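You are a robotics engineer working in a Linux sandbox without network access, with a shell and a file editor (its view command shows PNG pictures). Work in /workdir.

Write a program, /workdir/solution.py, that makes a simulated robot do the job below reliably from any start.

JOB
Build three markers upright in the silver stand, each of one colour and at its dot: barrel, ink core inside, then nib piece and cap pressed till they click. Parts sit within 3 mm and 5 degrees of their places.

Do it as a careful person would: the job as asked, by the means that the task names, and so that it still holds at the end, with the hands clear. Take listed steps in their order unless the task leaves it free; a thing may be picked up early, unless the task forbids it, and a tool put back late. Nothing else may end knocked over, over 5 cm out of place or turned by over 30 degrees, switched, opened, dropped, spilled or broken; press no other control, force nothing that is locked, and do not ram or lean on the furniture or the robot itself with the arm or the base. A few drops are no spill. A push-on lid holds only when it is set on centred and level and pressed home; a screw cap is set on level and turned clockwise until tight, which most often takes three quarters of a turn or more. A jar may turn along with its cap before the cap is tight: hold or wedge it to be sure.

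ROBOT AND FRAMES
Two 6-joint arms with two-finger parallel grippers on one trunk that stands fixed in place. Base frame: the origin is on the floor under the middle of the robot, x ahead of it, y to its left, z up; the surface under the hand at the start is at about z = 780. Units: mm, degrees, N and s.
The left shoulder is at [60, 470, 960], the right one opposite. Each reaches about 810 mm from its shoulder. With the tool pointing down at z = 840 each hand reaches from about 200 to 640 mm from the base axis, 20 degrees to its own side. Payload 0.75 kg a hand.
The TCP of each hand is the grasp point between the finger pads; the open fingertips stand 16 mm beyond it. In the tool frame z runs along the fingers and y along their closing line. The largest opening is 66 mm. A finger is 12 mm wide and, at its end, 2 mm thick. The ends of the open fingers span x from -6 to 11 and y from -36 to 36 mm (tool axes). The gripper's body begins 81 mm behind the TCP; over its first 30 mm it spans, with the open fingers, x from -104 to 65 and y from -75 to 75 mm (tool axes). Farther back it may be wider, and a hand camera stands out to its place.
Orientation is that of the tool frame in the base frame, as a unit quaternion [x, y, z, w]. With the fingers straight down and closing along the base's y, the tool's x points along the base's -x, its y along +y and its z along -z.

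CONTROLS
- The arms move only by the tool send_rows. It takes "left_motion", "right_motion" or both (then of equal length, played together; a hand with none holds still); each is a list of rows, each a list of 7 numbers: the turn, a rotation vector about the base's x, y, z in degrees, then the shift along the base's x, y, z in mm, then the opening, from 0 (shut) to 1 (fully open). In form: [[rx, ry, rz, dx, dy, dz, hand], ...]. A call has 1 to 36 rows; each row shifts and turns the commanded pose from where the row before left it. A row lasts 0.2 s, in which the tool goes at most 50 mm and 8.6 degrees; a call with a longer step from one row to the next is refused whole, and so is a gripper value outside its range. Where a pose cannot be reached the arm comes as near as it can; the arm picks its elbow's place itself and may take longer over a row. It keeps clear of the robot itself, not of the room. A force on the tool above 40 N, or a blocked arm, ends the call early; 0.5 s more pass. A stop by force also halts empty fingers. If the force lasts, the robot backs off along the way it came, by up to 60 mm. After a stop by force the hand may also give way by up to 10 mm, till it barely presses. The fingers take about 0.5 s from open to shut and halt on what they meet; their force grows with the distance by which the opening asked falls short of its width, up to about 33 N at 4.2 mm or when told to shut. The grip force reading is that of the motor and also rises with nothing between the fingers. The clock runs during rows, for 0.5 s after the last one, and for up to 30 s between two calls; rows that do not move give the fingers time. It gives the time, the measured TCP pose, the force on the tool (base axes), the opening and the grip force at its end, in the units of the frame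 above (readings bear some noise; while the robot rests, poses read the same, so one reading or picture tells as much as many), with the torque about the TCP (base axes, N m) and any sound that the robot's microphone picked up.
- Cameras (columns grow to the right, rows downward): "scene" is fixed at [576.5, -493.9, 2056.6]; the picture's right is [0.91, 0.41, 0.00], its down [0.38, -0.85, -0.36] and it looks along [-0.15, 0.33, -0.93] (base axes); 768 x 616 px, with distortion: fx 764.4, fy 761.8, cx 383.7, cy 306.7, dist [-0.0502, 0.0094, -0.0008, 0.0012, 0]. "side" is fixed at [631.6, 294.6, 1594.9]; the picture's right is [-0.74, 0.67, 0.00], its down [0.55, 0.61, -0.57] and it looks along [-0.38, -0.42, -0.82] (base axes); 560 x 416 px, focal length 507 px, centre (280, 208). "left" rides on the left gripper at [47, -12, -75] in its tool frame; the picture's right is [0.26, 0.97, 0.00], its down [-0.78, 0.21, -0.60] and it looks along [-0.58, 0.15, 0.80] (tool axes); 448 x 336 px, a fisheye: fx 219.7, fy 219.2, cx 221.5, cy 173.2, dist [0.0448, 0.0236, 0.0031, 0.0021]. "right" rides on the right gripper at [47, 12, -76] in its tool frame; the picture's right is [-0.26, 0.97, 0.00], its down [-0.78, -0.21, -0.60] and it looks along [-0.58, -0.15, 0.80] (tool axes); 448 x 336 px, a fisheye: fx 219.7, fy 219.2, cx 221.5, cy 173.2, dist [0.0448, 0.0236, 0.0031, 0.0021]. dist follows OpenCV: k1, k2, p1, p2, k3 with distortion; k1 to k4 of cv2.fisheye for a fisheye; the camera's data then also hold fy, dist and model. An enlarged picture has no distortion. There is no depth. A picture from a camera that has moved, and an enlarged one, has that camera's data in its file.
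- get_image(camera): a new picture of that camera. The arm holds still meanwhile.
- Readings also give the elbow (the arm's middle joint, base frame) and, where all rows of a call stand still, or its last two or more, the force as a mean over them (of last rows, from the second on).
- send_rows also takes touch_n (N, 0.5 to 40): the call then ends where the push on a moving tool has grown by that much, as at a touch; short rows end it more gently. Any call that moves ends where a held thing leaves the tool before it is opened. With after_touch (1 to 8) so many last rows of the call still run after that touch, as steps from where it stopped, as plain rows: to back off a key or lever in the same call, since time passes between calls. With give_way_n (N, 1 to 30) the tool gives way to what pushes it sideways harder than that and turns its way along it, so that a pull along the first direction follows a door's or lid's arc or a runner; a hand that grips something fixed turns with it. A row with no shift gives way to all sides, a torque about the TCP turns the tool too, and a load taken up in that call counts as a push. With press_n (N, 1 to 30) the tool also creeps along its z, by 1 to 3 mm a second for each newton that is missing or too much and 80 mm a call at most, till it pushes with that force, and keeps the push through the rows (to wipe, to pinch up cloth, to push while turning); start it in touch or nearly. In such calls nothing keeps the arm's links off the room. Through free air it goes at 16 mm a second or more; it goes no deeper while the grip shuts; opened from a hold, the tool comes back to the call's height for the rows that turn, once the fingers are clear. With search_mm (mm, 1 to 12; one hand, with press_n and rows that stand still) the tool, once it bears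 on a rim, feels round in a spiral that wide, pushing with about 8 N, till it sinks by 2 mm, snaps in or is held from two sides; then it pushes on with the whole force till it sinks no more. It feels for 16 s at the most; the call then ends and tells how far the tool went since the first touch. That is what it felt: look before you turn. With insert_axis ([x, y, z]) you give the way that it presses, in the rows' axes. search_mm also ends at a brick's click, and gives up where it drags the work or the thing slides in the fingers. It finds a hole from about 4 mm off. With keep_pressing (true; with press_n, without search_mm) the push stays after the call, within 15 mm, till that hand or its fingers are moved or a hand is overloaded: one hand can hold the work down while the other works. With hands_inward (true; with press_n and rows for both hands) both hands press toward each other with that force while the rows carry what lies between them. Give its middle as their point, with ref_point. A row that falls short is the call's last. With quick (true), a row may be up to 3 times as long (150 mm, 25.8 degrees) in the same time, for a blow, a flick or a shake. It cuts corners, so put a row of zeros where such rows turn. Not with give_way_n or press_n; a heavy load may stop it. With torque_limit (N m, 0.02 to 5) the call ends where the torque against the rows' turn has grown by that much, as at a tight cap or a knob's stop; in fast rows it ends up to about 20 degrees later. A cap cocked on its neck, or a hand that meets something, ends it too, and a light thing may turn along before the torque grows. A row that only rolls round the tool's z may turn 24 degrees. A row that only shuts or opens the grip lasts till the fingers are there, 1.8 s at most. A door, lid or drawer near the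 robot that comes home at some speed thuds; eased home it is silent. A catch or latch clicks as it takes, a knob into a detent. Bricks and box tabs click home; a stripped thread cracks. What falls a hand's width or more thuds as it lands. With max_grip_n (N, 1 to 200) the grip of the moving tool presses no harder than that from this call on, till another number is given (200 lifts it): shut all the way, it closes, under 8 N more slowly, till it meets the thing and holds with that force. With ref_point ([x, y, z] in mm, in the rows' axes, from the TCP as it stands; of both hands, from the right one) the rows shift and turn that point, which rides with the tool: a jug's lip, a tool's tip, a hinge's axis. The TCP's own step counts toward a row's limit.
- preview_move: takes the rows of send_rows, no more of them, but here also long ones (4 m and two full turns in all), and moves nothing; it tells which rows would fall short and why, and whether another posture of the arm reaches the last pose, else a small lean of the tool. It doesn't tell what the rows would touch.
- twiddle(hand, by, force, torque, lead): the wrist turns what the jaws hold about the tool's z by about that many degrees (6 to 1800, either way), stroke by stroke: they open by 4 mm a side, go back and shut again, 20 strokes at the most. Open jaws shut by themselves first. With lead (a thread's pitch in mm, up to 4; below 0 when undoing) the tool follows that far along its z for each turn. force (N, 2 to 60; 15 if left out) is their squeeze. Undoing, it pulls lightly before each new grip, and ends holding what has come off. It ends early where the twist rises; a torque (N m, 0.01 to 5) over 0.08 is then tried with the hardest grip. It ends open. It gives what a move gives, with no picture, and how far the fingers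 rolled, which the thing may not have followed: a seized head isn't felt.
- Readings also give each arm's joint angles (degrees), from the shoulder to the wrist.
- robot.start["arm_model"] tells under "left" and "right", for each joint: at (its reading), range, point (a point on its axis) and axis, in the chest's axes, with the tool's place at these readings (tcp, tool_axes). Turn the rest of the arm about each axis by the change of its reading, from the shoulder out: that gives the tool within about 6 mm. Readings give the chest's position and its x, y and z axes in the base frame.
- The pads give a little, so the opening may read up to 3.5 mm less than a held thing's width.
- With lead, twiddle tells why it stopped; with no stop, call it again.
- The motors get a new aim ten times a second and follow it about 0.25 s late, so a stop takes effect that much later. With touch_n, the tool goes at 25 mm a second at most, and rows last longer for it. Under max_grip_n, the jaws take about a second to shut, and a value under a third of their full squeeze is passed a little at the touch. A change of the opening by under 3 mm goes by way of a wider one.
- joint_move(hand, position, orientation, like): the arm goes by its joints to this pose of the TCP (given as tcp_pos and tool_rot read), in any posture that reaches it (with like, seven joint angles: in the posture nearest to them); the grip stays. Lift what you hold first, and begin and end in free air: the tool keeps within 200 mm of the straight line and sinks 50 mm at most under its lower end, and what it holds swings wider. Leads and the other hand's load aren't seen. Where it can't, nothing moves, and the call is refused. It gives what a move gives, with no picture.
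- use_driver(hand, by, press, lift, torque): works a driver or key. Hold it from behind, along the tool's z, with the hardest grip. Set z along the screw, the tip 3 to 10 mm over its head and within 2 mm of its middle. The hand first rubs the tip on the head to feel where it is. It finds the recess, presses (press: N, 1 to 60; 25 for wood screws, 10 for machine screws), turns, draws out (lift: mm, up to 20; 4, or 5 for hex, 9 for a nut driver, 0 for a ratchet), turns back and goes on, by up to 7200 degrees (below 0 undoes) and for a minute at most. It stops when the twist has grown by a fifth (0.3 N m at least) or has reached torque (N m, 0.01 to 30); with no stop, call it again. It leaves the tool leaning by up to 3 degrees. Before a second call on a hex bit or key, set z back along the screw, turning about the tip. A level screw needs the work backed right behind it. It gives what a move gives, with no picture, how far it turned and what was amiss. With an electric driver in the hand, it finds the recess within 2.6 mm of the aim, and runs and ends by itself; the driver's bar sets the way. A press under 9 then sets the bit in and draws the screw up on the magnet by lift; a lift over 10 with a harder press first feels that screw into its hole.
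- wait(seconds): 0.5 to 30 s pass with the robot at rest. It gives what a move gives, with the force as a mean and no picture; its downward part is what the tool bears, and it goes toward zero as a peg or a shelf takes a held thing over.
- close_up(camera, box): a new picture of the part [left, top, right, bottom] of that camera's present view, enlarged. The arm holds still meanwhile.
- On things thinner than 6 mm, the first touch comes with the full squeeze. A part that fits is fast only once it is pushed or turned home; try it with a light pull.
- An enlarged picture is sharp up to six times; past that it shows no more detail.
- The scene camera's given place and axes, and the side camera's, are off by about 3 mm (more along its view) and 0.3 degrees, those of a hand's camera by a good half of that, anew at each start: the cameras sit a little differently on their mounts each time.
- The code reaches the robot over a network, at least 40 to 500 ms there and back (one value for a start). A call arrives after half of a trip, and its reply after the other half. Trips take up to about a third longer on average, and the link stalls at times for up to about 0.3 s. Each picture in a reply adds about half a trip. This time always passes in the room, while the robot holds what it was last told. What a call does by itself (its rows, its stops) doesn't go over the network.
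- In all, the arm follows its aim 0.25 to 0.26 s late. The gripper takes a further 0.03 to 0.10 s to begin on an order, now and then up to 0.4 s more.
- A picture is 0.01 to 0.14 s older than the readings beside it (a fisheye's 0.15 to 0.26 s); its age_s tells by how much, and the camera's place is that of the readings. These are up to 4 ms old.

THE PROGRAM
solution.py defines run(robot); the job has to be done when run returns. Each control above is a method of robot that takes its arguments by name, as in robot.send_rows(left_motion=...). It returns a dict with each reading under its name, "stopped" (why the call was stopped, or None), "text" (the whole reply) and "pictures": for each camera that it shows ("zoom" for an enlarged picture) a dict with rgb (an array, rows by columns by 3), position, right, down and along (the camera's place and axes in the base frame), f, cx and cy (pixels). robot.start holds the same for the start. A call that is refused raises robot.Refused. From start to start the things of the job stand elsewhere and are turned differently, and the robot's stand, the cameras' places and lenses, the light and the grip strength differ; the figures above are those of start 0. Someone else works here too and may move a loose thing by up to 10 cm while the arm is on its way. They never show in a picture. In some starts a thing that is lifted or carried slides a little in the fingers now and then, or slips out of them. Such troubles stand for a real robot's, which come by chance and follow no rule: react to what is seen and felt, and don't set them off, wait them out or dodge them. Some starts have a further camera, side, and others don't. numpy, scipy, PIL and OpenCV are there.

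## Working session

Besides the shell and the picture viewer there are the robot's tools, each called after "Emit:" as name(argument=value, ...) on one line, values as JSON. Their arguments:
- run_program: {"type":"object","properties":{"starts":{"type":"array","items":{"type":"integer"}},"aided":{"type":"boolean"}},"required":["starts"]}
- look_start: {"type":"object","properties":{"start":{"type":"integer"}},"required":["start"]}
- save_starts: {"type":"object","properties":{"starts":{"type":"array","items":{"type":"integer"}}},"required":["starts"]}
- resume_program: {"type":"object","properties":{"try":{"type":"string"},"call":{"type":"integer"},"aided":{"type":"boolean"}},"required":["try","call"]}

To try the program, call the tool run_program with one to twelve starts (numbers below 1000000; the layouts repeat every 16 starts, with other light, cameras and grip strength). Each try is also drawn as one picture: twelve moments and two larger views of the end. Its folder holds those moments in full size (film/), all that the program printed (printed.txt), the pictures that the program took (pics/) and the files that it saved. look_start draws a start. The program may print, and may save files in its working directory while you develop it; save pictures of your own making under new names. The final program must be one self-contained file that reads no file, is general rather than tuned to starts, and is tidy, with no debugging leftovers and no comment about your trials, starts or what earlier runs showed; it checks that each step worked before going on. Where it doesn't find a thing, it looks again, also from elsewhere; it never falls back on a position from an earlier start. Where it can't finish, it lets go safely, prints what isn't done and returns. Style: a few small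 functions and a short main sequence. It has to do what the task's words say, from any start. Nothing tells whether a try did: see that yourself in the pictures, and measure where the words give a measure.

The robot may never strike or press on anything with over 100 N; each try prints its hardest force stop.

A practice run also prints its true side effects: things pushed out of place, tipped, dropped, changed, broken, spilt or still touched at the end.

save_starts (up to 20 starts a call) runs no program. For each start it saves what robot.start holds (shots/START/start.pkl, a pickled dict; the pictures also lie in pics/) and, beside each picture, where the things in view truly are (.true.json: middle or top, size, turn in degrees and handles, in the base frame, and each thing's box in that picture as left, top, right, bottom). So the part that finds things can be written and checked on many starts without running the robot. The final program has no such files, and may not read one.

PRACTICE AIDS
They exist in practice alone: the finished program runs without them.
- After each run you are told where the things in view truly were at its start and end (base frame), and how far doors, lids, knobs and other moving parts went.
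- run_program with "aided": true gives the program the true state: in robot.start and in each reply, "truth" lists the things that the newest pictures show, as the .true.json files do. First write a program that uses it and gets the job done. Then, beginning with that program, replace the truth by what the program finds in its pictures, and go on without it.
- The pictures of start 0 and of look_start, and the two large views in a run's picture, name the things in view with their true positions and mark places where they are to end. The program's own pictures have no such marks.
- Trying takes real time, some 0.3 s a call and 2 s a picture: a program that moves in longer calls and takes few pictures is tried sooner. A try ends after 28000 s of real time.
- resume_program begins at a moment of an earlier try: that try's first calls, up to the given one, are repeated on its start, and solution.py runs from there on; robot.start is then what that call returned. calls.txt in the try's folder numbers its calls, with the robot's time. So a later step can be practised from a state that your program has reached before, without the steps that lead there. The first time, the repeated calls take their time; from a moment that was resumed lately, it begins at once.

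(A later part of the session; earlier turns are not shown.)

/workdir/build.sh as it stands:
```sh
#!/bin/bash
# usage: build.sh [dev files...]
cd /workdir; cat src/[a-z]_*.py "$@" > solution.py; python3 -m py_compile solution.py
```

```bash
cd /workdir && cat src/f_survey.py
```

```text
# ------------------------------------------------------------------ survey

# The heights on each kind at which a patch of its colour has its middle: when it stands, and when it lies.
PATCHES = {'barrel': ((40, 90), (25, 86)), 'core': ((56,), (39,)), 'nib': ((14,), (12,)), 'cap': ((26,), (17.5,))}
SURE = {'barrel': .8, 'core': .63, 'nib': .5, 'cap': .63}  # how well a close-up has to suit each kind
NIB_SLOPE = .13  # a lying nib piece rests on its collar and on the end of its neck
X, Y = np.eye(3)[:2]


def scene_mosaic(bench, ahead, aside):
    """Close-ups of the scene camera, joined into one picture of the table about the stand."""
    scene, size = bench.scene, np.array([2 * aside, ahead + 200])
    mosaic = View(dict(rgb=np.zeros((*2 * size[::-1], 3), np.uint8), position=scene.place, right=-bench.axes[:, 1],
                       down=-bench.axes[:, 0], along=-UP, f=2 * (scene.place[2] - BOARD_Z), cx=0, cy=0))
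    mosaic.lens[:2, 2] = -mosaic.project(bench.point(ahead, aside, BOARD_Z))
    points = mosaic.on_plane(np.dstack(np.meshgrid(*map(np.arange, 2 * size))), BOARD_Z)
    for strip in np.array_split(points, 2):
        for tile in np.array_split(strip, 3, axis=1):
            corners = scene.project(tile[[0, 0, -1, -1], [0, -1, 0, -1]])
            box = np.clip([corners.min(0) - 3, corners.max(0) + 3], 0, scene.rgb.shape[1::-1])
            if np.ptp(box, axis=0).min() > 30:
                view = bench.picture('scene', box.ravel())
                pixels = view.project(points)
                shown = view.shows(pixels)
                mosaic.rgb[shown] = view.sample(view.rgb, pixels)[shown]
    return mosaic


def look_at(bench, points, margin, headings=None, slopes=(40, 50)):
    """A close-up of the points by the hand that gets it most easily, or None."""
    middle, blocks = points.mean(0), bench.blocks()
    blocks = [block for block in blocks if distances(middle[None], [block]) > 8]
    options = [(look.cost + hidden(look, middle, blocks) + np.linalg.norm(middle - shoulder(arm.side)) / 100, arm, look)
               for arm in bench.arms
               for look in looks(arm, middle, headings or bearing(arm, middle) + np.arange(-40, 41, 20), slopes,
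                                 bench.ceiling())]
    if not options:
        return None
    _, arm, look = min(options, key=lambda option: option[0])
    bench.clear_way(arm)
    arm.travel(*look.pose, bench.ceiling())
    return arm.zoom(points, margin)


def two_looks(bench, points, margin, slopes=(40, 50), first=None):
    """A close-up of the points and then, if it is asked for, one from another side."""
    if first := first or look_at(bench, points, margin, None, slopes):
        yield first
        headings = heading(points.mean(0) - first.place) + np.r_[-120:-39:20, 40:121:20]
        if second := look_at(bench, points, margin, list(headings), slopes):
            yield second


def overviews(bench):
    """Pictures to search in: the scene camera's, then the hands' from several places, then a wider one."""
    bench.park()
    yield scene_mosaic(bench, 170, 400)
    for y, x in product((270, 90, -90, -270), (-70, 70)):
        if view := look_at(bench, bench.point(x, y, BOARD_Z)[None], 130, slopes=(10, 25)):
            yield view
    bench.park()
    yield scene_mosaic(bench, 400, 600)


def patches(bench, view):
    """The pixels and the colour of each patch of a part's size: first those near the board, side by side."""
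    found = []
    for colour in COLOURS:
        tinted = np.uint8(likeness(view, colour)[..., TINTED] > .5)
        count, labels, stats, middles = cv2.connectedComponentsWithStats(
            cv2.morphologyEx(tinted, cv2.MORPH_CLOSE, np.ones((5, 5))))
        for i in range(1, count):
            place = view.on_plane(middles[i], BOARD_Z)
            area = stats[i, cv2.CC_STAT_AREA] / view.scale(place) ** 2
            if 14 < area < 2000:
                order = max(60, distances(place[None], bench.fixtures()[1:2])[0, 0]), place[1] > 0, -area
                found.append((order, (np.argwhere(labels == i)[:, ::-1], colour)))
    return [patch for _, patch in sorted(found, key=lambda entry: entry[0])]


def known(bench, view, pixels, colour):
    """Whether a patch is the colour's dot or belongs to a part that has been found."""
    dot = bench.holes[colour] + bench.axes @ (SPOTS[0] - SPOTS[3])
    lines = [part.at(np.arange(0, part.length, 2)) for part in bench.parts() if part.colour == colour]
    points = np.vstack([dot, *lines])
    return np.linalg.norm(view.project(points) - pixels.mean(0), axis=1).min() < 8 * view.scale(dot)


def leaning(bench, part):
    """A level part as it comes to rest on the fixtures below it, with its middle as low as can be."""
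    heights, slopes = np.linspace(0, part.length, 30), np.linspace(-.5, .5, 51)
    levels = (bench.ground(part.at(heights)) - np.outer(slopes, heights - part.length / 2)).max(1) + part.radius
    axis = unit(part.axis + slopes[levels.argmin()] * UP)
    return part.placed(np.r_[part.at(part.length / 2)[:2], levels.min()] - part.length / 2 * axis, axis)


def guesses(bench, view, pixels, kind, colour):
    """The ways in which a part could show as this patch: standing, lying, or leaning on something."""
    part, (standing, lying), patch = Part(kind, colour, UP), PATCHES[kind], pixels.mean(0)
    flat, surfaces = view.on_plane(pixels, BOARD_Z), np.array(bench.fixtures()[:3])
    along = np.linalg.svd(flat - flat.mean(0), full_matrices=False)[2][0]
    ways = [along, -along] + (kind == 'nib') * [np.cross(UP, along), np.cross(along, UP)]
    rests = [(height, height, UP) for height in standing] + [
        (height, part.radius, unit(way - (kind == 'nib') * NIB_SLOPE * UP)) for height in lying for way in ways]
    for level, (height, rise, axis) in product(surfaces[:, -1], rests):
        middle = view.on_plane(patch, level + rise)
        edges = distances(middle[None] * [1, 1, 0], surfaces)[0]
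        if surfaces[edges < -10, -1].max() <= level <= surfaces[edges < 10, -1].max():
            yield part.placed(middle - height * axis, axis)
    for level, height, way in product(TABLE_Z + np.arange(10, 60, 10), lying, ways):
        guess = leaning(bench, part.placed(view.on_plane(patch, level) - height * way, way))
        if abs(guess.axis[2]) > .05 and abs(guess.at(height)[2] - level) < 7:
            yield guess.placed(view.on_plane(patch, guess.at(height)[2]) - height * guess.axis)


def locate(bench, view, guess, reach):
    """Moves a part at rest by up to reach mm, and turns a long one that lies, to where it suits the picture best."""
    twists = [0 * UP] if guess.upright or guess.length < 50 else grid(2, 10 * UP)
    return slide([view], [guess.turned(twist, guess.length / 2) for twist in twists], grid(1, reach * X, reach * Y),
                 bench.floor(guess))


def settle(bench, view, part):
    """Refines the pose of a part at rest."""
    twists = across(part.axis) * ([[.5], [.5]] if part.upright else [[5], [8]])
    return refine([view], part, freedom(2 * np.eye(3), twists), part.length / 2, bench.floor(part))


def clearance(bench, part):
    """How far a part at this pose would float above the table, the board and the stand; below 0, it is sunk in."""
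    return distances(np.vstack([points for points, _ in part.cones()]), bench.fixtures()[:3]).min()


def find_opening(bench, cap):
    """The lying cap with its foot at its open end; its closed end is evenly shaded and less dark."""
    ways = sorted([cap, cap.placed(cap.at(cap.length), -cap.axis)],
                  key=lambda way: -distances(way.at([-5]), bench.blocks()[1:]).min())
    for way, other in (ways, ways[::-1]):
        if view := look_at(bench, way.ends(), 8, [*heading(way.axis) + np.arange(-45, 46, 15)], (45, 55)):
            _, seen = settle(bench, view, locate(bench, view, way, 6)[1])
            end, side = (view.sample(view.rgb.max(2), view.project(points))
                         for points in (seen.foot + grid(.5, *3.3 * across(seen.axis)), seen.at(np.arange(14, 30))))
            dark, bright = np.percentile(end, [8, 92])
            return way if bright > 1.4 * dark or dark < .24 * np.median(side) else other
    return cap


def shortlist(bench, overview, pixels, colour):
    """The guesses that suit a patch best, with their scores; a kind that has been found elsewhere scores less."""
    fits = []
    for kind in bench.due[colour]:
        for guess in guesses(bench, overview, pixels, kind, colour):
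            score, guess = locate(bench, overview, guess, 8)
            fits.append((score - .2 * ((kind, colour) in bench.loose), guess))
    return sorted(fits, key=lambda fit: -fit[0])[:12]


def best_fit(bench, close, ranked):
    """The guess that suits a close-up best, and its score; long guesses are tried in a wider picture."""
    wide, fits = close.arm.zoom(np.vstack([guess.ends() for _, guess in ranked]), 22), []
    for prior, guess in ranked:
        view = close if close.shows(close.project(guess.ends()), 40).all() else wide
        score, guess = locate(bench, view, guess, 6)
        if score > .15 and view.shows(view.project(guess.ends())).all():
            score, part = settle(bench, view, guess)
            fits.append((prior + 3 * score - abs(clearance(bench, part)) / 12, score, part))
    return max(fits, key=lambda fit: fit[0], default=(0, 0, None))[1:]


def identify(bench, overview, pixels, colour):
    """Finds out with a hand's camera which part a patch is and just how it rests, and notes it."""
    ranked = shortlist(bench, overview, pixels, colour)
    if not ranked or ranked[0][0] < .2:
        return
    for view in two_looks(bench, np.vstack([guess.ends() for _, guess in ranked[:3]]), 22):
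        score, part = best_fit(bench, view, ranked)
        if score < .2:
            return
        if score > SURE[part.kind]:
            part = part.placed(part.foot - min(0, clearance(bench, part)) * UP)
            return bench.note(find_opening(bench, part) if part.kind == 'cap' and not part.upright else part, score)


def survey(bench, wanted):
    """Searches till the wanted parts, given by kind and colour, are found or there is nowhere left to look."""
    for view in overviews(bench):
        for pixels, colour in patches(bench, view):
            missing = any(key not in bench.loose for key in wanted if key[1] == colour)
            if missing and not known(bench, view, pixels, colour):
                identify(bench, view, pixels, colour)
        if all(key in bench.loose for key in wanted):
            return
```

```bash
cd /workdir && sed -i 's/grid(.5, \*3.3 \* across(seen.axis))/grid(.5, *2.8 * across(seen.axis))/' src/f_survey.py && grep -n "2\.8 \* across" src/f_survey.py && ./build.sh && wc -l solution.py && awk 'length>120' solution.py | wc -l && (python3 -m pyflakes solution.py 2>/dev/null || true) && cat src/a_geo.py src/b_arm.py
```

```text
144:                         for points in (seen.foot + grid(.5, *2.8 * across(seen.axis)), seen.at(np.arange(14, 30))))
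1505 solution.py
0
"""Builds three markers in the stand: barrel, ink core, nib piece and cap, each colour at its dot.

The arms are calibrated on the stand's dots and holes, and the parts are found by fitting their outlines in
pictures. One hand then carries a part while the other one watches from the side how it meets its marker.
Units are mm, degrees and N; places are in the base frame unless said otherwise.
"""
from collections import namedtuple
from contextlib import suppress
from itertools import combinations, islice, permutations, product

import cv2
import numpy as np
from scipy.optimize import least_squares
from scipy.spatial import KDTree
from scipy.spatial.transform import Rotation

UP = np.array([0., 0., 1.])
TABLE_Z, BOARD_Z, STAND_Z = 780., 791., 825.


class Trouble(Exception):
    """A step did not work."""


# ---------------------------------------------------------------- geometry

def unit(v):
    return v / np.maximum(np.linalg.norm(v, axis=-1, keepdims=True), 1e-9)


def rot(axis, degrees):
    c, s = np.cos(np.radians(degrees)), np.sin(np.radians(degrees))
    return np.array({'x': [[1, 0, 0], [0, c, -s], [0, s, c]],
                     'y': [[c, 0, s], [0, 1, 0], [-s, 0, c]],
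                     'z': [[c, -s, 0], [s, c, 0], [0, 0, 1]]}[axis], float)


def spin(vector):
    return Rotation.from_rotvec(vector, degrees=True).as_matrix()


def turn(to, start):
    """Rotation vector, in degrees, that takes one orientation to another."""
    return Rotation.from_matrix(to @ start.T).as_rotvec(degrees=True)


def swing(start, to):
    """The least rotation that takes one direction to another."""
    return spin(unit(np.cross(start, to)) * np.degrees(np.arccos(np.clip(start @ to, -1, 1))))


def heading(v):
    return np.degrees(np.arctan2(v[1], v[0]))


def tool(yaw, tilt):
    """Tool orientation whose fingers lean from straight down by tilt toward the heading yaw."""
    return rot('z', yaw) @ rot('y', 180 - tilt)


class View:
    """A picture with its lens and its place."""

    def __init__(self, picture):
        self.rgb = picture['rgb']
        self.place = np.array(picture['position'], float)
        self.axes = np.array([picture[k] for k in ('right', 'down', 'along')], float).T
        self.lens = np.array([[picture['f'], 0, picture['cx']],
                              [0, picture.get('fy', picture['f']), picture['cy']], [0, 0, 1]], float)
        self.fisheye = picture.get('model') == 'fisheye'
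        self.dist = np.array(picture.get('dist', np.zeros(5)), float)
        self.cache = {}
        self.blinds, self.parts = [], []  # clouds of points that hide things in it, and parts known to be in it

    def project(self, points):
        x, y, z = np.moveaxis((points - self.place) @ self.axes, -1, 0)
        k = self.dist
        if self.fisheye:
            r = np.maximum(np.hypot(x, y), 1e-9)
            a = np.arctan2(r, z)
            gain = a * np.polyval([*k[::-1], 1], a * a) / r
            x, y = x * gain, y * gain
        else:
            x, y = x / np.maximum(z, 1), y / np.maximum(z, 1)
            r2 = x * x + y * y
            gain = np.polyval([k[4], k[1], k[0], 1], r2)
            x, y = (x * gain + 2 * k[2] * x * y + k[3] * (r2 + 2 * x * x),
                    y * gain + 2 * k[3] * x * y + k[2] * (r2 + 2 * y * y))
        return np.stack([x, y], -1) * np.diag(self.lens)[:2] + self.lens[:2, 2]

    def rays(self, pixels):
        undistort = cv2.fisheye.undistortPoints if self.fisheye else cv2.undistortPoints
        flat = undistort(np.array(pixels, float).reshape(-1, 1, 2), self.lens, self.dist)[:, 0]
        return unit(np.c_[flat, np.ones(len(flat))] @ self.axes.T).reshape(*np.shape(pixels)[:-1], 3)

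    def on_plane(self, pixels, z):
        rays = self.rays(pixels)
        return self.place + rays * (z - self.place[2]) / rays[..., 2:]

    def sample(self, image, pixels):
        grid = np.float32(pixels).reshape(-1, pixels.shape[-2], 2)
        values = cv2.remap(image, grid, None, cv2.INTER_LINEAR, borderMode=cv2.BORDER_REPLICATE)
        return values.reshape(pixels.shape[:-1] + image.shape[2:])

    def scale(self, point):
        """Pixels per mm at the point."""
        return self.lens[0, 0] / np.linalg.norm(point - self.place)

    def shows(self, pixels, margin=2):
        return ((pixels > margin) & (pixels < np.array(self.rgb.shape[1::-1]) - 1 - margin)).all(-1)


# -------------------------------------------------------------- kinematics

SIDES = {'left': -1, 'right': 1}
UPPER_ARM, FOREARM, WRIST = np.array([59.5, 0, 300]), 300., 199.8
REACH = 592  # from the shoulder to the wrist, with the elbow still a little bent
JOINT_RANGE = np.array([[-160, -95, 28, -160, 14, -165], [160, 65, 165, 160, 120, 165]])


def shoulder(side):
    return np.array([60, -470. * SIDES[side], 960])


def chain(side, q):
    """The tool's pose, and the axis and a point of each joint."""
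    s = SIDES[side]
    frames = [rot('z', s * q[0])]
    for axis, angle in zip('yyzyz', (q[1], q[2], s * q[3], q[4], s * q[5])):
        frames.append(frames[-1] @ rot(axis, angle))
    elbow = shoulder(side) + frames[1] @ UPPER_ARM
    wrist = elbow + FOREARM * frames[2][:, 2]
    axes = np.array([f[:, 1] if i in (1, 2, 4) else s * f[:, 2] for i, f in enumerate(frames)])
    points = np.array([shoulder(side), shoulder(side), elbow, wrist, wrist, wrist])
    return wrist + WRIST * frames[5][:, 2], frames[5], axes, points


def forward(side, q):
    return chain(side, q)[:2]


def inverse(side, p, R):
    """Joint angles for a tool pose; beyond reach, for the nearest one of the same height and orientation."""
    s, upper = SIDES[side], np.linalg.norm(UPPER_ARM)
    w = p - WRIST * R[:, 2] - shoulder(side)
    out = min(np.hypot(*w[:2]), np.sqrt(max(REACH ** 2 - w[2] ** 2, 0)))
    bend = np.arccos(np.clip((out ** 2 + w[2] ** 2 - upper ** 2 - FOREARM ** 2) / (2 * upper * FOREARM), -1, 1))
    crook = np.arctan2(UPPER_ARM[0], UPPER_ARM[2])
    lean = np.arctan2(out, w[2]) - np.arctan2(FOREARM * np.sin(bend), upper + FOREARM * np.cos(bend))
    waist, lift, elbow = np.degrees([np.arctan2(w[1], w[0]), lean - crook, bend + crook])
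    M = (rot('z', waist) @ rot('y', lift + elbow)).T @ R
    wrist = [s * np.arctan2(M[1, 2], M[0, 2]), np.arccos(np.clip(M[2, 2], -1, 1)), s * np.arctan2(M[2, 1], -M[2, 0])]
    return np.r_[s * waist, lift, elbow, np.degrees(wrist)]


def jacobian(side, q):
    """The tool's shift (mm) and turn (degrees) for a degree of each joint."""
    p, _, axes, points = chain(side, q)
    return np.vstack([np.radians(np.cross(axes, p - points)).T, axes.T])


def weight_torques(side, q):
    """What the arm's own weight puts on each joint, in N m."""
    _, R, axes, points = chain(side, q)
    links = [((points[0] + points[2]) / 2, 1., 1), ((points[2] + points[3]) / 2, .9, 2),
             (points[3] + R @ [-15, 0, 70], .9, 5)]
    torques = np.zeros(6)
    for centre, mass, joint in links:
        moments = np.cross(centre - points, -9.81e-3 * mass * UP)
        torques += (axes * moments).sum(1) * (np.arange(6) <= joint)
    return torques


# ----------------------------------------------------------------- gripper

# In the tool frame: the middle between the pads, their end, and the open fingers' corners that the camera sees.
PAD, FINGERTIP_Z = np.array([3.5, 0, 8]), 16
CORNERS = np.array([[9.4, 33.1, 15.4], [9.4, -33.1, 15.4]])


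def lattice(near, far, counts):
    """Points that fill the solid between two rectangles of the tool frame, each given as z, x0, x1, y0, y1."""
    u, v, w = (a.ravel() for a in np.meshgrid(*(np.linspace(0, 1, n) for n in counts)))
    z, x0, x1, y0, y1 = (near + np.outer(w, np.subtract(far, near))).T
    return np.c_[x0 + u * (x1 - x0), y0 + v * (y1 - y0), z]


FINGER = lattice((16, -2, 10, 0, 3), (-45, -25, 26, 4, 27), (6, 3, 14))
BODY = np.vstack([lattice((-55, -28, 28, -45, 45), (-75, -28, 28, -45, 45), (5, 7, 2)),
                  lattice((-75, -20, 20, -76, 76), (-101, -20, 20, -76, 76), (4, 14, 3)),
                  lattice((-72, 20, 66, -33, 33), (-95, 20, 66, -33, 33), (5, 7, 3)),
                  lattice((-97, -107, -38, -25, 25), (-140, -107, -38, -25, 25), (7, 5, 4)),
                  lattice((-110, -40, 30, -35, 35), (-230, -40, 30, -35, 35), (6, 6, 8))])


def fingers(gap):
    return [(FINGER + [0, gap / 2, 0]) * [1, sign, 1] for sign in (1, -1)]


def gripper(gap):
    """The whole hand as points of the tool frame."""
    return np.vstack([*fingers(gap), BODY])


# --------------------------------------------------------------------- arm

class Arm:
    """One arm, moved by true poses: it allows for its joints' offsets, sag and friction."""

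    # Expected size of the errors: joint offsets, sag per N m, base shift, camera shift, camera turn.
    SPREAD = np.r_[[3] * 6, .01, .3, .3, .5, .5, .01, [4] * 3, [1.5] * 3, [.25] * 3]

    def __init__(self, robot, side):
        self.robot, self.side = robot, side
        self.errors, self.sightings, self.corners = np.zeros(len(self.SPREAD)), [], None
        self.bias = np.zeros(6)
        self.opening, self.held, self.clicks, self.drift = 66, None, 0, 0
        self.read(robot.start)
        self.aim, self.camera = self.q, self.view(robot.start, side)

    def read(self, reply):
        self.gap, self.push = reply[self.side + '_finger_gap'], reply[self.side + '_wrist_force'][2]
        self.clicks += reply['text'].count('snap') - reply['text'].count('pop')
        self.read_pose = (np.array(reply[self.side + '_tcp_pos'], float),
                          Rotation.from_quat(reply[self.side + '_tool_rot']).as_matrix())
        q = np.delete(reply[self.side + '_joint angles'], 2)
        p, R = forward(self.side, q)
        J = np.vstack([jacobian(self.side, q), 1.5 * np.eye(6)])
        miss = np.r_[self.read_pose[0] - p, turn(self.read_pose[1], R), np.zeros(6)]
        self.q = q + np.linalg.lstsq(J, miss, rcond=None)[0]

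    def bend(self, q, errors):
        return errors[:6] + errors[6:12] * weight_torques(self.side, q)

    def pose(self, q=None, errors=None):
        """The tool's true pose."""
        q, errors = self.q if q is None else q, self.errors if errors is None else errors
        p, R = forward(self.side, q + self.bend(q, errors))
        return p + errors[12:15], R

    def joints(self, p, R):
        """The joint readings at which the tool truly has this pose."""
        q = inverse(self.side, p - self.errors[12:15], R)
        return q - self.bend(q - self.bend(q, self.errors), self.errors)

    def place_of(self, points):
        p, R = self.pose()
        return p + points @ R.T

    def motions(self, point):
        """How a point of the tool frame shifts for a degree of each joint."""
        _, _, axes, points = chain(self.side, self.q + self.bend(self.q, self.errors))
        return np.radians(np.cross(axes, self.place_of(point) - self.errors[12:15] - points))

    def hold(self, part):
        """Notes where the part lies in the hand."""
        p, R = self.pose()
        self.held = part.placed((part.foot - p) @ R, part.axis @ R)

    def load(self):
        """The held part in the base frame."""
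        return self.held.placed(self.place_of(self.held.foot), self.pose()[1] @ self.held.axis)

    def view(self, reply, name):
        view, (p, R) = View(reply['pictures'][name]), self.read_pose
        view.arm, view.q, view.in_tool = self, self.q, (R.T @ (view.place - p), R.T @ view.axes)
        return self.mount(view, self.errors)

    def mount(self, view, errors):
        """Puts a picture of the hand's camera where it was truly taken."""
        p, R = self.pose(view.q, errors)
        view.place = p + R @ (view.in_tool[0] + errors[15:18])
        view.axes = R @ spin(errors[18:21]) @ view.in_tool[1]
        return view

    def look(self):
        return self.view(self.robot.get_image(camera=self.side), self.side)

    def pixels(self, points, q):
        """Where the hand's camera would show the points at these joint angles."""
        self.camera.q = q
        return self.mount(self.camera, self.errors).project(points)

    def zoom(self, points, margin):
        """A close-up that shows the points and margin mm around them."""
        pixels = self.pixels(points, self.q)
        size = np.array(self.camera.rgb.shape[1::-1])
        half = np.ptp(pixels, axis=0).max() / 2 + margin * self.camera.scale(points.mean(0))
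        half = np.clip(half, size[0] / 12, size[1] / 2)
        middle = np.clip((pixels.min(0) + pixels.max(0)) / 2, half, size - half)
        box = np.r_[middle - half, middle + half].astype(int).tolist()
        view = self.view(self.robot.close_up(camera=self.side, box=box), 'zoom')
        view.place = view.place + self.drift
        view.blinds = [self.place_of(finger) for finger in fingers(self.gap)]
        view.parts = [self.load()] if self.held else []
        return view

    def calibrate(self):
        def misfit(errors):
            misses = [self.mount(view, errors).project(points) - pixels for view, points, pixels in self.sightings]
            if self.corners is not None:
                p, R = self.pose(self.camera.q, errors)
                misses.append(self.mount(self.camera, errors).project(p + CORNERS @ R.T) - self.corners)
            return np.r_[3.2 * np.vstack(misses).ravel(), errors / self.SPREAD]
        self.errors = least_squares(misfit, self.errors, x_scale=self.SPREAD, loss='soft_l1', f_scale=2).x

    def leads(self, q):
        """How far each joint's aim has to lead to keep it moving forward and backward."""
        load = weight_torques(self.side, q)
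        middle = -load * [0, .161, .14, .6, .5, 0]
        friction = np.abs(load) * [0, .139, .11, 0, 0, 0] + [.13, 0, 0, .15, .25, .18]
        return np.array([middle + friction, middle - friction]) + self.bias

    def play(self, aims, rest=1):
        """Sends the rows that take the arm's aim through these joint angles."""
        rows, self.drift = [], 0
        for aim in aims:
            (p0, R0), (p1, R1) = forward(self.side, self.aim), forward(self.side, aim)
            row = np.r_[turn(R1, R0), p1 - p0]
            count = int(max(np.linalg.norm(row[:3]) / 8.4, np.linalg.norm(row[3:]) / 48)) + 1
            rows += [[*(row / count).tolist(), self.opening / 66]] * count
            self.aim = aim
        rows += [[0.] * 6 + [self.opening / 66]] * rest
        for i in range(0, len(rows), 36):
            reply = self.robot.send_rows(**{self.side + '_motion': rows[i:i + 36]})
            self.read(reply)
            if reply['stopped']:
                self.resync()
                raise Trouble(reply['stopped'])

    def resync(self):
        """Sets the arm's aim to where the arm is."""
        self.bias = np.zeros(6)
        self.aim = self.q + self.leads(self.q).mean(0)
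        p, R = forward(self.side, self.aim)
        with suppress(self.robot.Refused):
            self.read(self.robot.joint_move(hand=self.side, position=p.tolist(),
                                            orientation=Rotation.from_matrix(R).as_quat().tolist(),
                                            like=np.insert(self.q, 2, 0).tolist()))

    def grip(self, width):
        self.opening = width
        self.play([], rest=3)

    def follow(self, path, free=True):
        """Moves through a path of joint angles, leading each joint by its friction, and lets the joints rest.

        From a move through free air it learns by how much the joints tend to miss.
        """
        q = self.q
        lead, aims = self.leads(q).mean(0), []
        for goal in path:
            moves = np.abs(goal - q) * min(len(path), 4) > [.01, .03, .03, .05, .05, .2]
            wanted = np.where(moves, np.where(goal > q, *self.leads(goal)), lead)
            if np.abs(wanted - lead).max() > .6:
                aims.append(q + lead + .85 * (wanted - lead))
            lead, q = wanted, goal
            aims.append(q + lead)
        self.play(aims + [aims[-1]] * 2 + [q + self.leads(q).mean(0)], rest=0)
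        if free and self.push > 18:
            self.resync()
            raise Trouble(f'the {self.side} hand has met something')
        if free:
            self.bias = self.bias + .25 * np.clip(q - self.q, -.8, .8)

    def nudge(self, step):
        """A small step of some joints; they back off first, since they would stick if they started from rest."""
        back = self.q - np.sign(step) * np.maximum([.18, 0, .4, .4, .4, .4] - np.abs(step) / 2, 0)
        self.follow([back, back, (back + self.q + step) / 2, self.q + step])

    def straight(self, start, end, speed):
        """Joint angles along the line between two poses, at speed mm a row."""
        shift, twist = end[0] - start[0], turn(end[1], start[1])
        count = int(max(np.linalg.norm(shift) / speed, np.linalg.norm(twist) / min(7, speed))) + 1
        return [self.joints(start[0] + share * shift, spin(share * twist) @ start[1])
                for share in np.arange(1, count + 1) / count]

    def move(self, p, R, speed, free=True):
        self.follow(self.straight(self.pose(), (p, R), speed), free)

    def rise(self, height, speed=5):
        p, R = self.pose()
        self.move(p + height * UP, R, speed, free=False)

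    def lowest(self, p, R):
        """The height of the lowest point of the hand and of what it holds."""
        points = gripper(self.opening)
        if self.held:
            points = np.vstack([points, self.held.ends() - self.held.radius * R[2]])
        return p[2] + (points @ R[2]).min()

    def travel(self, p, R, ceiling):
        """Goes straight up till all of the hand is above the ceiling, across, and straight down to the pose."""
        here = self.pose()
        start, end = ((a + max(0, ceiling - self.lowest(a, b)) * UP, b) for a, b in (here, (p, R)))
        up, goal = self.straight(here, start, 15), self.joints(*end)
        across = np.linspace(up[-1], goal, int(np.abs((goal - up[-1]) / [4, 4, 5, 7, 7, 7]).max()) + 2)
        for q in across[1:-1]:
            pose = self.pose(q)
            lever = np.hypot(*(pose[0] - shoulder(self.side))[:2])
            q[1] -= np.degrees(max(0, ceiling - self.lowest(*pose)) / lever)
        self.follow([*up, *across, goal, *self.straight(end, (p, R), 15)])

    def park(self, ceiling):
        s = SIDES[self.side]
        place = np.array([280, -600 * s, 1080])
        if np.linalg.norm(self.pose()[0] - place) > 40:
            self.travel(place, tool(-30 * s, 0), ceiling)
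```

```bash
cd /workdir && cat src/g_handle.py src/h_job.py
```

```text
# ---------------------------------------------------------------- handling

SOFTNESS = np.array([.2, .22, .25, .4, .4, .4])  # degrees by which each joint gives under a N m
SCATTER = np.array([.12, .2, .3, .35, .25, .3])  # degrees by which each joint misses where it is sent
# Where one attempt after another aims, in mm along and across the line of sight of the hand that watches.
SEARCH = 1.3 * np.array([0 * X, 0 * X, X, -X, Y, -Y, 2 * X, -2 * X])


def correction(motions, miss):
    """The step of one or two joints that is likely to leave the least of a level miss."""
    options = []
    for joints in map(list, [*combinations((0, 2, 3, 4, 5), 1), *combinations((0, 2, 3, 4, 5), 2)]):
        effects, step = motions[joints].T, np.zeros(6)
        system = np.vstack([effects, .25 * np.eye(len(joints))])
        step[joints], (left,), *_ = np.linalg.lstsq(system, np.r_[miss, np.zeros(len(joints))], rcond=None)
        options.append((left + .5 * ((effects * SCATTER[joints]) ** 2).sum(), step))
    return min(options, key=lambda option: option[0])[1]


def line_up(arm, point, goal, R, tolerance):
    """Brings a point of the tool just above the goal, so that lowering the shoulder alone would take it there."""
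    for attempt in range(30):
        motions, gap = arm.motions(point), goal - arm.place_of(point)
        fall = motions[1] / motions[1, 2]
        miss = (gap - gap[2] * fall)[:2]
        if attempt == 0 or not 2 < -gap[2] < 14 or np.linalg.norm(miss) > 4:
            arm.move(goal + 7 * fall - R @ point, R, 4)
        elif np.linalg.norm(miss) < tolerance * (1 + attempt / 30):
            return
        else:
            step = correction((motions - motions[:, 2:] * fall)[:, :2], miss)
            height = step @ motions[:, 2] - gap[2]
            if not 3 < height < 13:
                step[1] = (7 - height) / motions[1, 2]
            arm.nudge(step)
    raise Trouble('the hand does not line up')


def lower(arm, point, height):
    """Lowers a point of the tool by the shoulder alone, which leaves the other joints at rest.

    It ends at the height or on something that is in the way, and gives how far it is still above the height.
    """
    rate, leads = -arm.motions(point)[1, 2], arm.leads(arm.q)
    start, end = arm.q + leads.mean(0), arm.q + leads.mean(0)
    left = arm.place_of(point)[2] - height
    start[1] = arm.q[1] + leads[0, 1] - .3
    end[1] = arm.q[1] + leads[0, 1] + left / rate
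    arm.play([*np.linspace(start, end, int(left / 2.5) + 2), end, end], rest=0)
    return arm.place_of(point)[2] - height


def press(arm, line, R):
    """Presses the held part down on a vertical line, harder step by step, till it clicks.

    Then it eases off to a light push, but no further, since a slight pull takes a nib piece out of its barrel.
    """
    lead, force = arm.leads(arm.q)[0, 1] - (arm.aim - arm.q)[1], 0
    while arm.clicks < 1 and force < 40 and (force == 0 or arm.push < 26):
        foot = np.r_[line[:2], arm.load().foot[2]]
        astray = arm.joints(foot - R @ arm.held.foot, R) - arm.q
        newton = -np.degrees(arm.motions(arm.held.foot)[:, 2]) / 1000 * SOFTNESS
        step = 4 * newton + .5 * astray + np.eye(6)[1] * lead
        arm.play([arm.aim + step / 2, arm.aim + step])
        lead, force = 0, force + 4
    if force and arm.push > 7:
        arm.play([arm.aim - min(arm.push - 6, force) * newton])


def hover(arm, pose, height):
    """The pose, raised so that the lowest point of the hand and of what it holds is at the height."""
    p, R = pose
    return p + (height - arm.lowest(p, R)) * UP, R


def hold_for(bench, arm, held, part, but):
    """The hand's pose and opening for having a part, lying in it as held, at the place of part."""
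    hold = best_hold(arm, held, part, bench.blocks(but), bench.ceiling())
    if hold.cost == np.inf:
        raise Trouble(f'there is no room for the hand at the {part}')
    return hold


def release(bench, arm):
    """Opens the fingers a little, lifts them clear of everything and opens them wide."""
    arm.grip(STEPS[arm.held.kind].width + PLAY)
    arm.held = None
    arm.rise(bench.ceiling() + 5 - arm.lowest(*arm.pose()), 8)
    arm.opening = 66


def pick(bench, plan):
    """Looks at the part once more from just above it, grips it and lifts it."""
    arm, planned, grasp = plan.arm, plan.part, plan.grasp
    width, top = STEPS[planned.kind].width, planned.block()[-1]
    _, p, R, opening = hold_for(bench, arm, grasp, planned, planned)
    bench.clear_way(arm)
    arm.opening = opening
    arm.travel(*hover(arm, (p, R), top + 14), bench.ceiling())
    del bench.loose[planned.kind, planned.colour]
    view = arm.zoom(planned.ends(), 18)
    score, part = settle(bench, view, locate(bench, view, planned, 10)[1])
    if score < .3:
        raise Trouble(f'the {part} is no longer where it was')
    R = swing(planned.axis, part.axis) @ R
    p = part.foot - R @ grasp.foot - (0 if part.upright else 1.5) * UP
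    arm.move(*hover(arm, (p, R), top + 4), 6)
    line_up(arm, PAD, p + R @ PAD, R, 1.3)
    for _ in range(3):
        if (left := lower(arm, PAD, (p + R @ PAD)[2])) < 1.2:
            break
    if left > 6.5:
        raise Trouble(f'the fingers do not get down to the {part}')
    arm.hold(part)
    arm.held = arm.held.placed(arm.held.foot * [1, 0, 1], unit(arm.held.axis * [1, 0, 1]))
    arm.clicks = 0
    arm.grip(0)
    if not width - 2.5 < arm.gap < 2 * part.radius + .5:
        release(bench, arm)
        raise Trouble(f'the fingers did not get hold of the {part}')
    arm.rise(28)


def limbs(arm, p, R):
    """Points of the hand and the forearm at a pose."""
    elbow, wrist = chain(arm.side, inverse(arm.side, p, R))[3][2:4]
    return np.vstack([p + gripper(arm.opening) @ R.T, np.linspace(elbow, wrist, 12)])


def post_watcher(bench, arm, point, but):
    """Puts the other hand where its camera sees the point from the side of this hand's line of sight."""
    watcher, blocks = bench.other(arm), bench.blocks(but)[3:]
    own = heading(point - arm.place_of(arm.camera.in_tool[0]))
    hand = limbs(arm, *arm.pose())
    swept, body = KDTree(np.vstack([hand + rise * UP for rise in (-70, 0, 70)])), KDTree(arm.place_of(BODY))

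    def cost(look):
        room = swept.query(limbs(watcher, *look.pose))[0].min()
        clear = body.query(point - np.outer(np.arange(30, 220, 10), look.sight))[0].min()
        return (look.cost + hidden(look, point, blocks) + 10 * np.cos(np.radians(heading(look.sight) - own)) ** 2
                + max(0, 80 - room) + max(0, 30 - clear) + 8 * look.sight[2] ** 2)

    headings = bearing(watcher, point) + np.arange(-45, 46, 15)
    look = min(looks(watcher, point, headings, (48, 58, 68), bench.ceiling(), 230), key=cost, default=None)
    if look is None:
        raise Trouble(f'the {watcher.side} hand cannot get a view of the marker')
    watcher.travel(*look.pose, bench.ceiling())


def close_ups(bench, arm, target):
    """Pictures of the held part's foot and the target's top, by the hand's own camera and by the other one's."""
    load = arm.load()
    points = np.vstack([load.at([0, min(load.length, 55)]), target.crown()])
    own, side = (a.zoom(points, 14) for a in (arm, bench.other(arm)))
    side.blinds, side.parts = side.blinds + own.blinds, own.parts
    return own, side


def see_target(own, side, target, watcher):
    """Fits the marker, or its hole, in both pictures, and shifts the watcher's so that they agree."""
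    top, (floor, twists) = target.length, (0, []) if target.kind == 'hole' else (STAND_Z + 1, [2 * X, 2 * Y])
    fits = [target]
    for view in (own, side):
        ways = across(unit(target.at(top) - view.place))
        _, guess = slide([view], fits[-1:], grid(.7, *10 * ways), floor)
        fits.append(refine([view], guess, freedom(3 * ways, twists), top, floor)[1])
    shift = fits[1].at(top) - fits[2].at(top)
    side.place, watcher.drift = side.place + shift, watcher.drift + shift
    score, target = refine([own, side], fits[1], freedom(np.eye(3), twists), top, floor)
    if score < .25:
        raise Trouble(f'the {target.colour} marker is not where it should be')
    return target


def see_load(views, arm, target, reach):
    """Fits the held part, which may have slid or swivelled between the pads as far as reach says, in the pictures."""
    load, closing = arm.load(), arm.pose()[1][:, 1]
    pivot, sideways = (arm.place_of(PAD) - load.foot) @ load.axis, np.cross(closing, load.axis)
    floor = target.ends()[1, 2] + .5 if load.radius <= target.radius else 0
    for view in views:
        view.parts = [target]
    swivels = [load.turned(twist, pivot) for twist in grid(3, 12 * reach * closing)]
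    _, load = slide(views, swivels, grid(1, *reach * np.array([8 * load.axis, 6 * sideways, 2 * closing])), floor)
    return refine(views, load, freedom([2 * load.axis, 2 * sideways, closing], [3 * closing, sideways]), pivot, floor)


def approach(bench, arm, target, R):
    """Takes the held part to a little above its target; where the hand won't see that from there, it looks first."""
    top, glance = target.ends()[1], None
    p = top + 20 * UP - R @ arm.held.foot
    q = arm.joints(p, R)
    if not arm.camera.shows(arm.pixels(top, q), 12):
        options = looks(arm, top, heading(R[:, 2]) + np.arange(-40, 41, 10), range(20, 61, 10), bench.ceiling())
        if look := min(options, key=lambda look: look.cost + np.linalg.norm(arm.joints(*look.pose) - q), default=None):
            arm.travel(*look.pose, bench.ceiling())
            glance = arm.zoom(target.crown(), 20)
    arm.travel(p, R, bench.ceiling())
    return glance


def upright(arm):
    """The nearest orientation of the tool in which the held part stands upright."""
    return swing(arm.load().axis, UP) @ arm.pose()[1]


def enter(bench, arm, target, glance, offset):
    """Brings the held part's foot a little way into its target; gives the mouth if it is in."""
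    step, (own, side) = STEPS[arm.held.kind], close_ups(bench, arm, target)
    target = see_target(glance or own, side, target, bench.other(arm))
    score, load = see_load([own, side], arm, target, 1)
    if score < .25:
        raise Trouble(f'the {load} is not where it should be in the hand')
    arm.hold(load)
    mouth = target.at(step.mouth) + rot('z', heading(side.axes[:, 2])) @ offset
    line_up(arm, arm.held.foot, mouth, upright(arm), step.tolerance)
    if lower(arm, arm.held.foot, mouth[2] - step.entry) < step.entry - 2.5:
        score, load = see_load(close_ups(bench, arm, target), arm, target, .25)
        if score > .25 and np.linalg.norm((load.foot - mouth)[:2]) < 4.5 and load.foot[2] < mouth[2] - 1:
            return mouth
    return None


def seat(arm, mouth):
    """Takes the held part all the way in, and presses it if it is one that clicks; tells whether it is home."""
    goal, R = mouth - STEPS[arm.held.kind].depth * UP, upright(arm)
    arm.move(goal - R @ arm.held.foot, R, 4, free=False)
    if arm.held.kind in CLICKING:
        for _ in range(2):
            press(arm, goal, R)
        return arm.clicks > 0
    return arm.load().foot[2] < goal[2] + 7


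def insert(bench, arm):
    """Puts the held part in its place and lets go."""
    part, target = arm.held, bench.markers[arm.held.colour]
    R = hold_for(bench, arm, part, goal_of(bench, part), target).R
    for attempt, offset in enumerate(SEARCH):
        glance = approach(bench, arm, target, R)
        if attempt == 0:
            post_watcher(bench, arm, target.at(STEPS[part.kind].mouth), target)
        mouth, R = enter(bench, arm, target, glance, offset), upright(arm)
        if arm.clicks > 0 or mouth is not None and seat(arm, mouth):
            return release(bench, arm)
        arm.rise(target.ends()[1, 2] + 10 - arm.load().foot[2], 4)
    raise Trouble(f'the {part} does not go in')


def see_seat(view, part, marker):
    """The part as the picture shows it on the marker, at its seat or above, or None."""
    view.parts = [marker]
    floor = marker.ends()[1, 2] + 1 if part.radius <= marker.radius else 0
    rises = np.arange(16, 50, 2) if part.kind == 'core' else np.arange(-4, 25)
    score, seen = slide([view], [part.placed(part.foot + rise * UP) for rise in rises],
                        grid(.7, 6 * unit(np.cross(UP, part.foot - view.place))), floor)
    return seen if score > .45 else None


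def confirm(bench, arm, kind, colour):
    """Checks that a part that has been let go of sits in its place, where a core is out of sight, and notes it."""
    marker = bench.markers[colour]
    part = Part(kind, colour, bench.holes[colour] + (SEATS[kind] - HOLE_DEPTH) * UP)
    points = part.at([max(0, part.length - 70), part.length + 15])
    for view in two_looks(bench, points, 15, (50, 60), bench.other(arm).zoom(points, 15)):
        seen = see_seat(view, part, marker)
        if (seen.foot[2] < part.foot[2] + 6.5 if seen else kind == 'core') and (arm.clicks > 0 or kind not in CLICKING):
            bench.markers[colour] = part if kind == 'barrel' else marker if kind == 'core' else marker.fitted_with(kind)
            return bench.due[colour].remove(kind)
    if seen:
        bench.loose[kind, colour] = seen
    raise Trouble(f'the {part} is not in its place')


def put_down(bench, arm):
    """Sets the held part down on a free place of the board, and looks how it has come to rest."""
    place, hold = free_place(bench, arm)
    bench.clear_way(arm)
    arm.travel(hold.p + 14 * UP, hold.R, bench.ceiling())
    for _ in range(2):
        lower(arm, arm.held.foot, place.foot[2] - 3)
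    arm.follow([arm.q], free=False)
    release(bench, arm)
    survey(bench, [(place.kind, place.colour)])


# --------------------------------------------------------------------- job

def prepare(bench):
    """Finds the stand and calibrates both arms on it."""
    for arm in bench.arms:
        arm.resync()
    bench.park()
    find_stand(bench)
    for arm in bench.arms:
        calibrate(bench, arm)


def empty_hands(bench):
    """Sets down whatever a hand still holds; a part that has clicked or is gone may be in its place already."""
    for arm in bench.arms:
        if part := arm.held:
            arm.resync()
            if arm.clicks < 1 and arm.gap > STEPS[part.kind].width - 4:
                put_down(bench, arm)
            else:
                release(bench, arm)
                if part.kind != 'core':
                    with suppress(Trouble):
                        confirm(bench, arm, part.kind, part.colour)


def fit_one(bench, plan):
    """Brings a part into its marker, or at least to a better place."""
    pick(bench, plan)
    if plan.direct:
        insert(bench, plan.arm)
        confirm(bench, plan.arm, plan.part.kind, plan.part.colour)
    else:
        put_down(bench, plan.arm)


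def fit_all(bench, kind):
    """Brings the parts of one kind into the markers that are ready for them."""
    for _ in range(10):
        try:
            empty_hands(bench)
            wanted = [(kind, colour) for colour, due in bench.due.items() if due[:1] == [kind]]
            if any(key not in bench.loose for key in wanted):
                survey(bench, wanted)
            plan = plan_next(bench, [bench.loose[key] for key in wanted if key in bench.loose])
            if plan is None:
                return
            fit_one(bench, plan)
        except Trouble as trouble:
            print(f'Trying again: {trouble}.')


def build(bench):
    """Looks afresh for the parts that the markers lack, and fits them kind by kind."""
    if lacking := [(kind, colour) for colour, due in bench.due.items() for kind in due]:
        bench.loose.clear()
        survey(bench, lacking)
        for kind in SHAPES:
            fit_all(bench, kind)


def run(robot):
    bench = Bench(robot)
    try:
        prepare(bench)
        for _ in range(3):  # the later rounds are for parts that were hidden, mistaken or hemmed in
            build(bench)
    except Trouble as trouble:
        print(f'Giving up: {trouble}.')
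    with suppress(Trouble):
        empty_hands(bench)
        bench.park()
    for colour, due in bench.due.items():
        if due:
            print(f'Not done: the {colour} marker lacks its {", ".join(due)}.')
```

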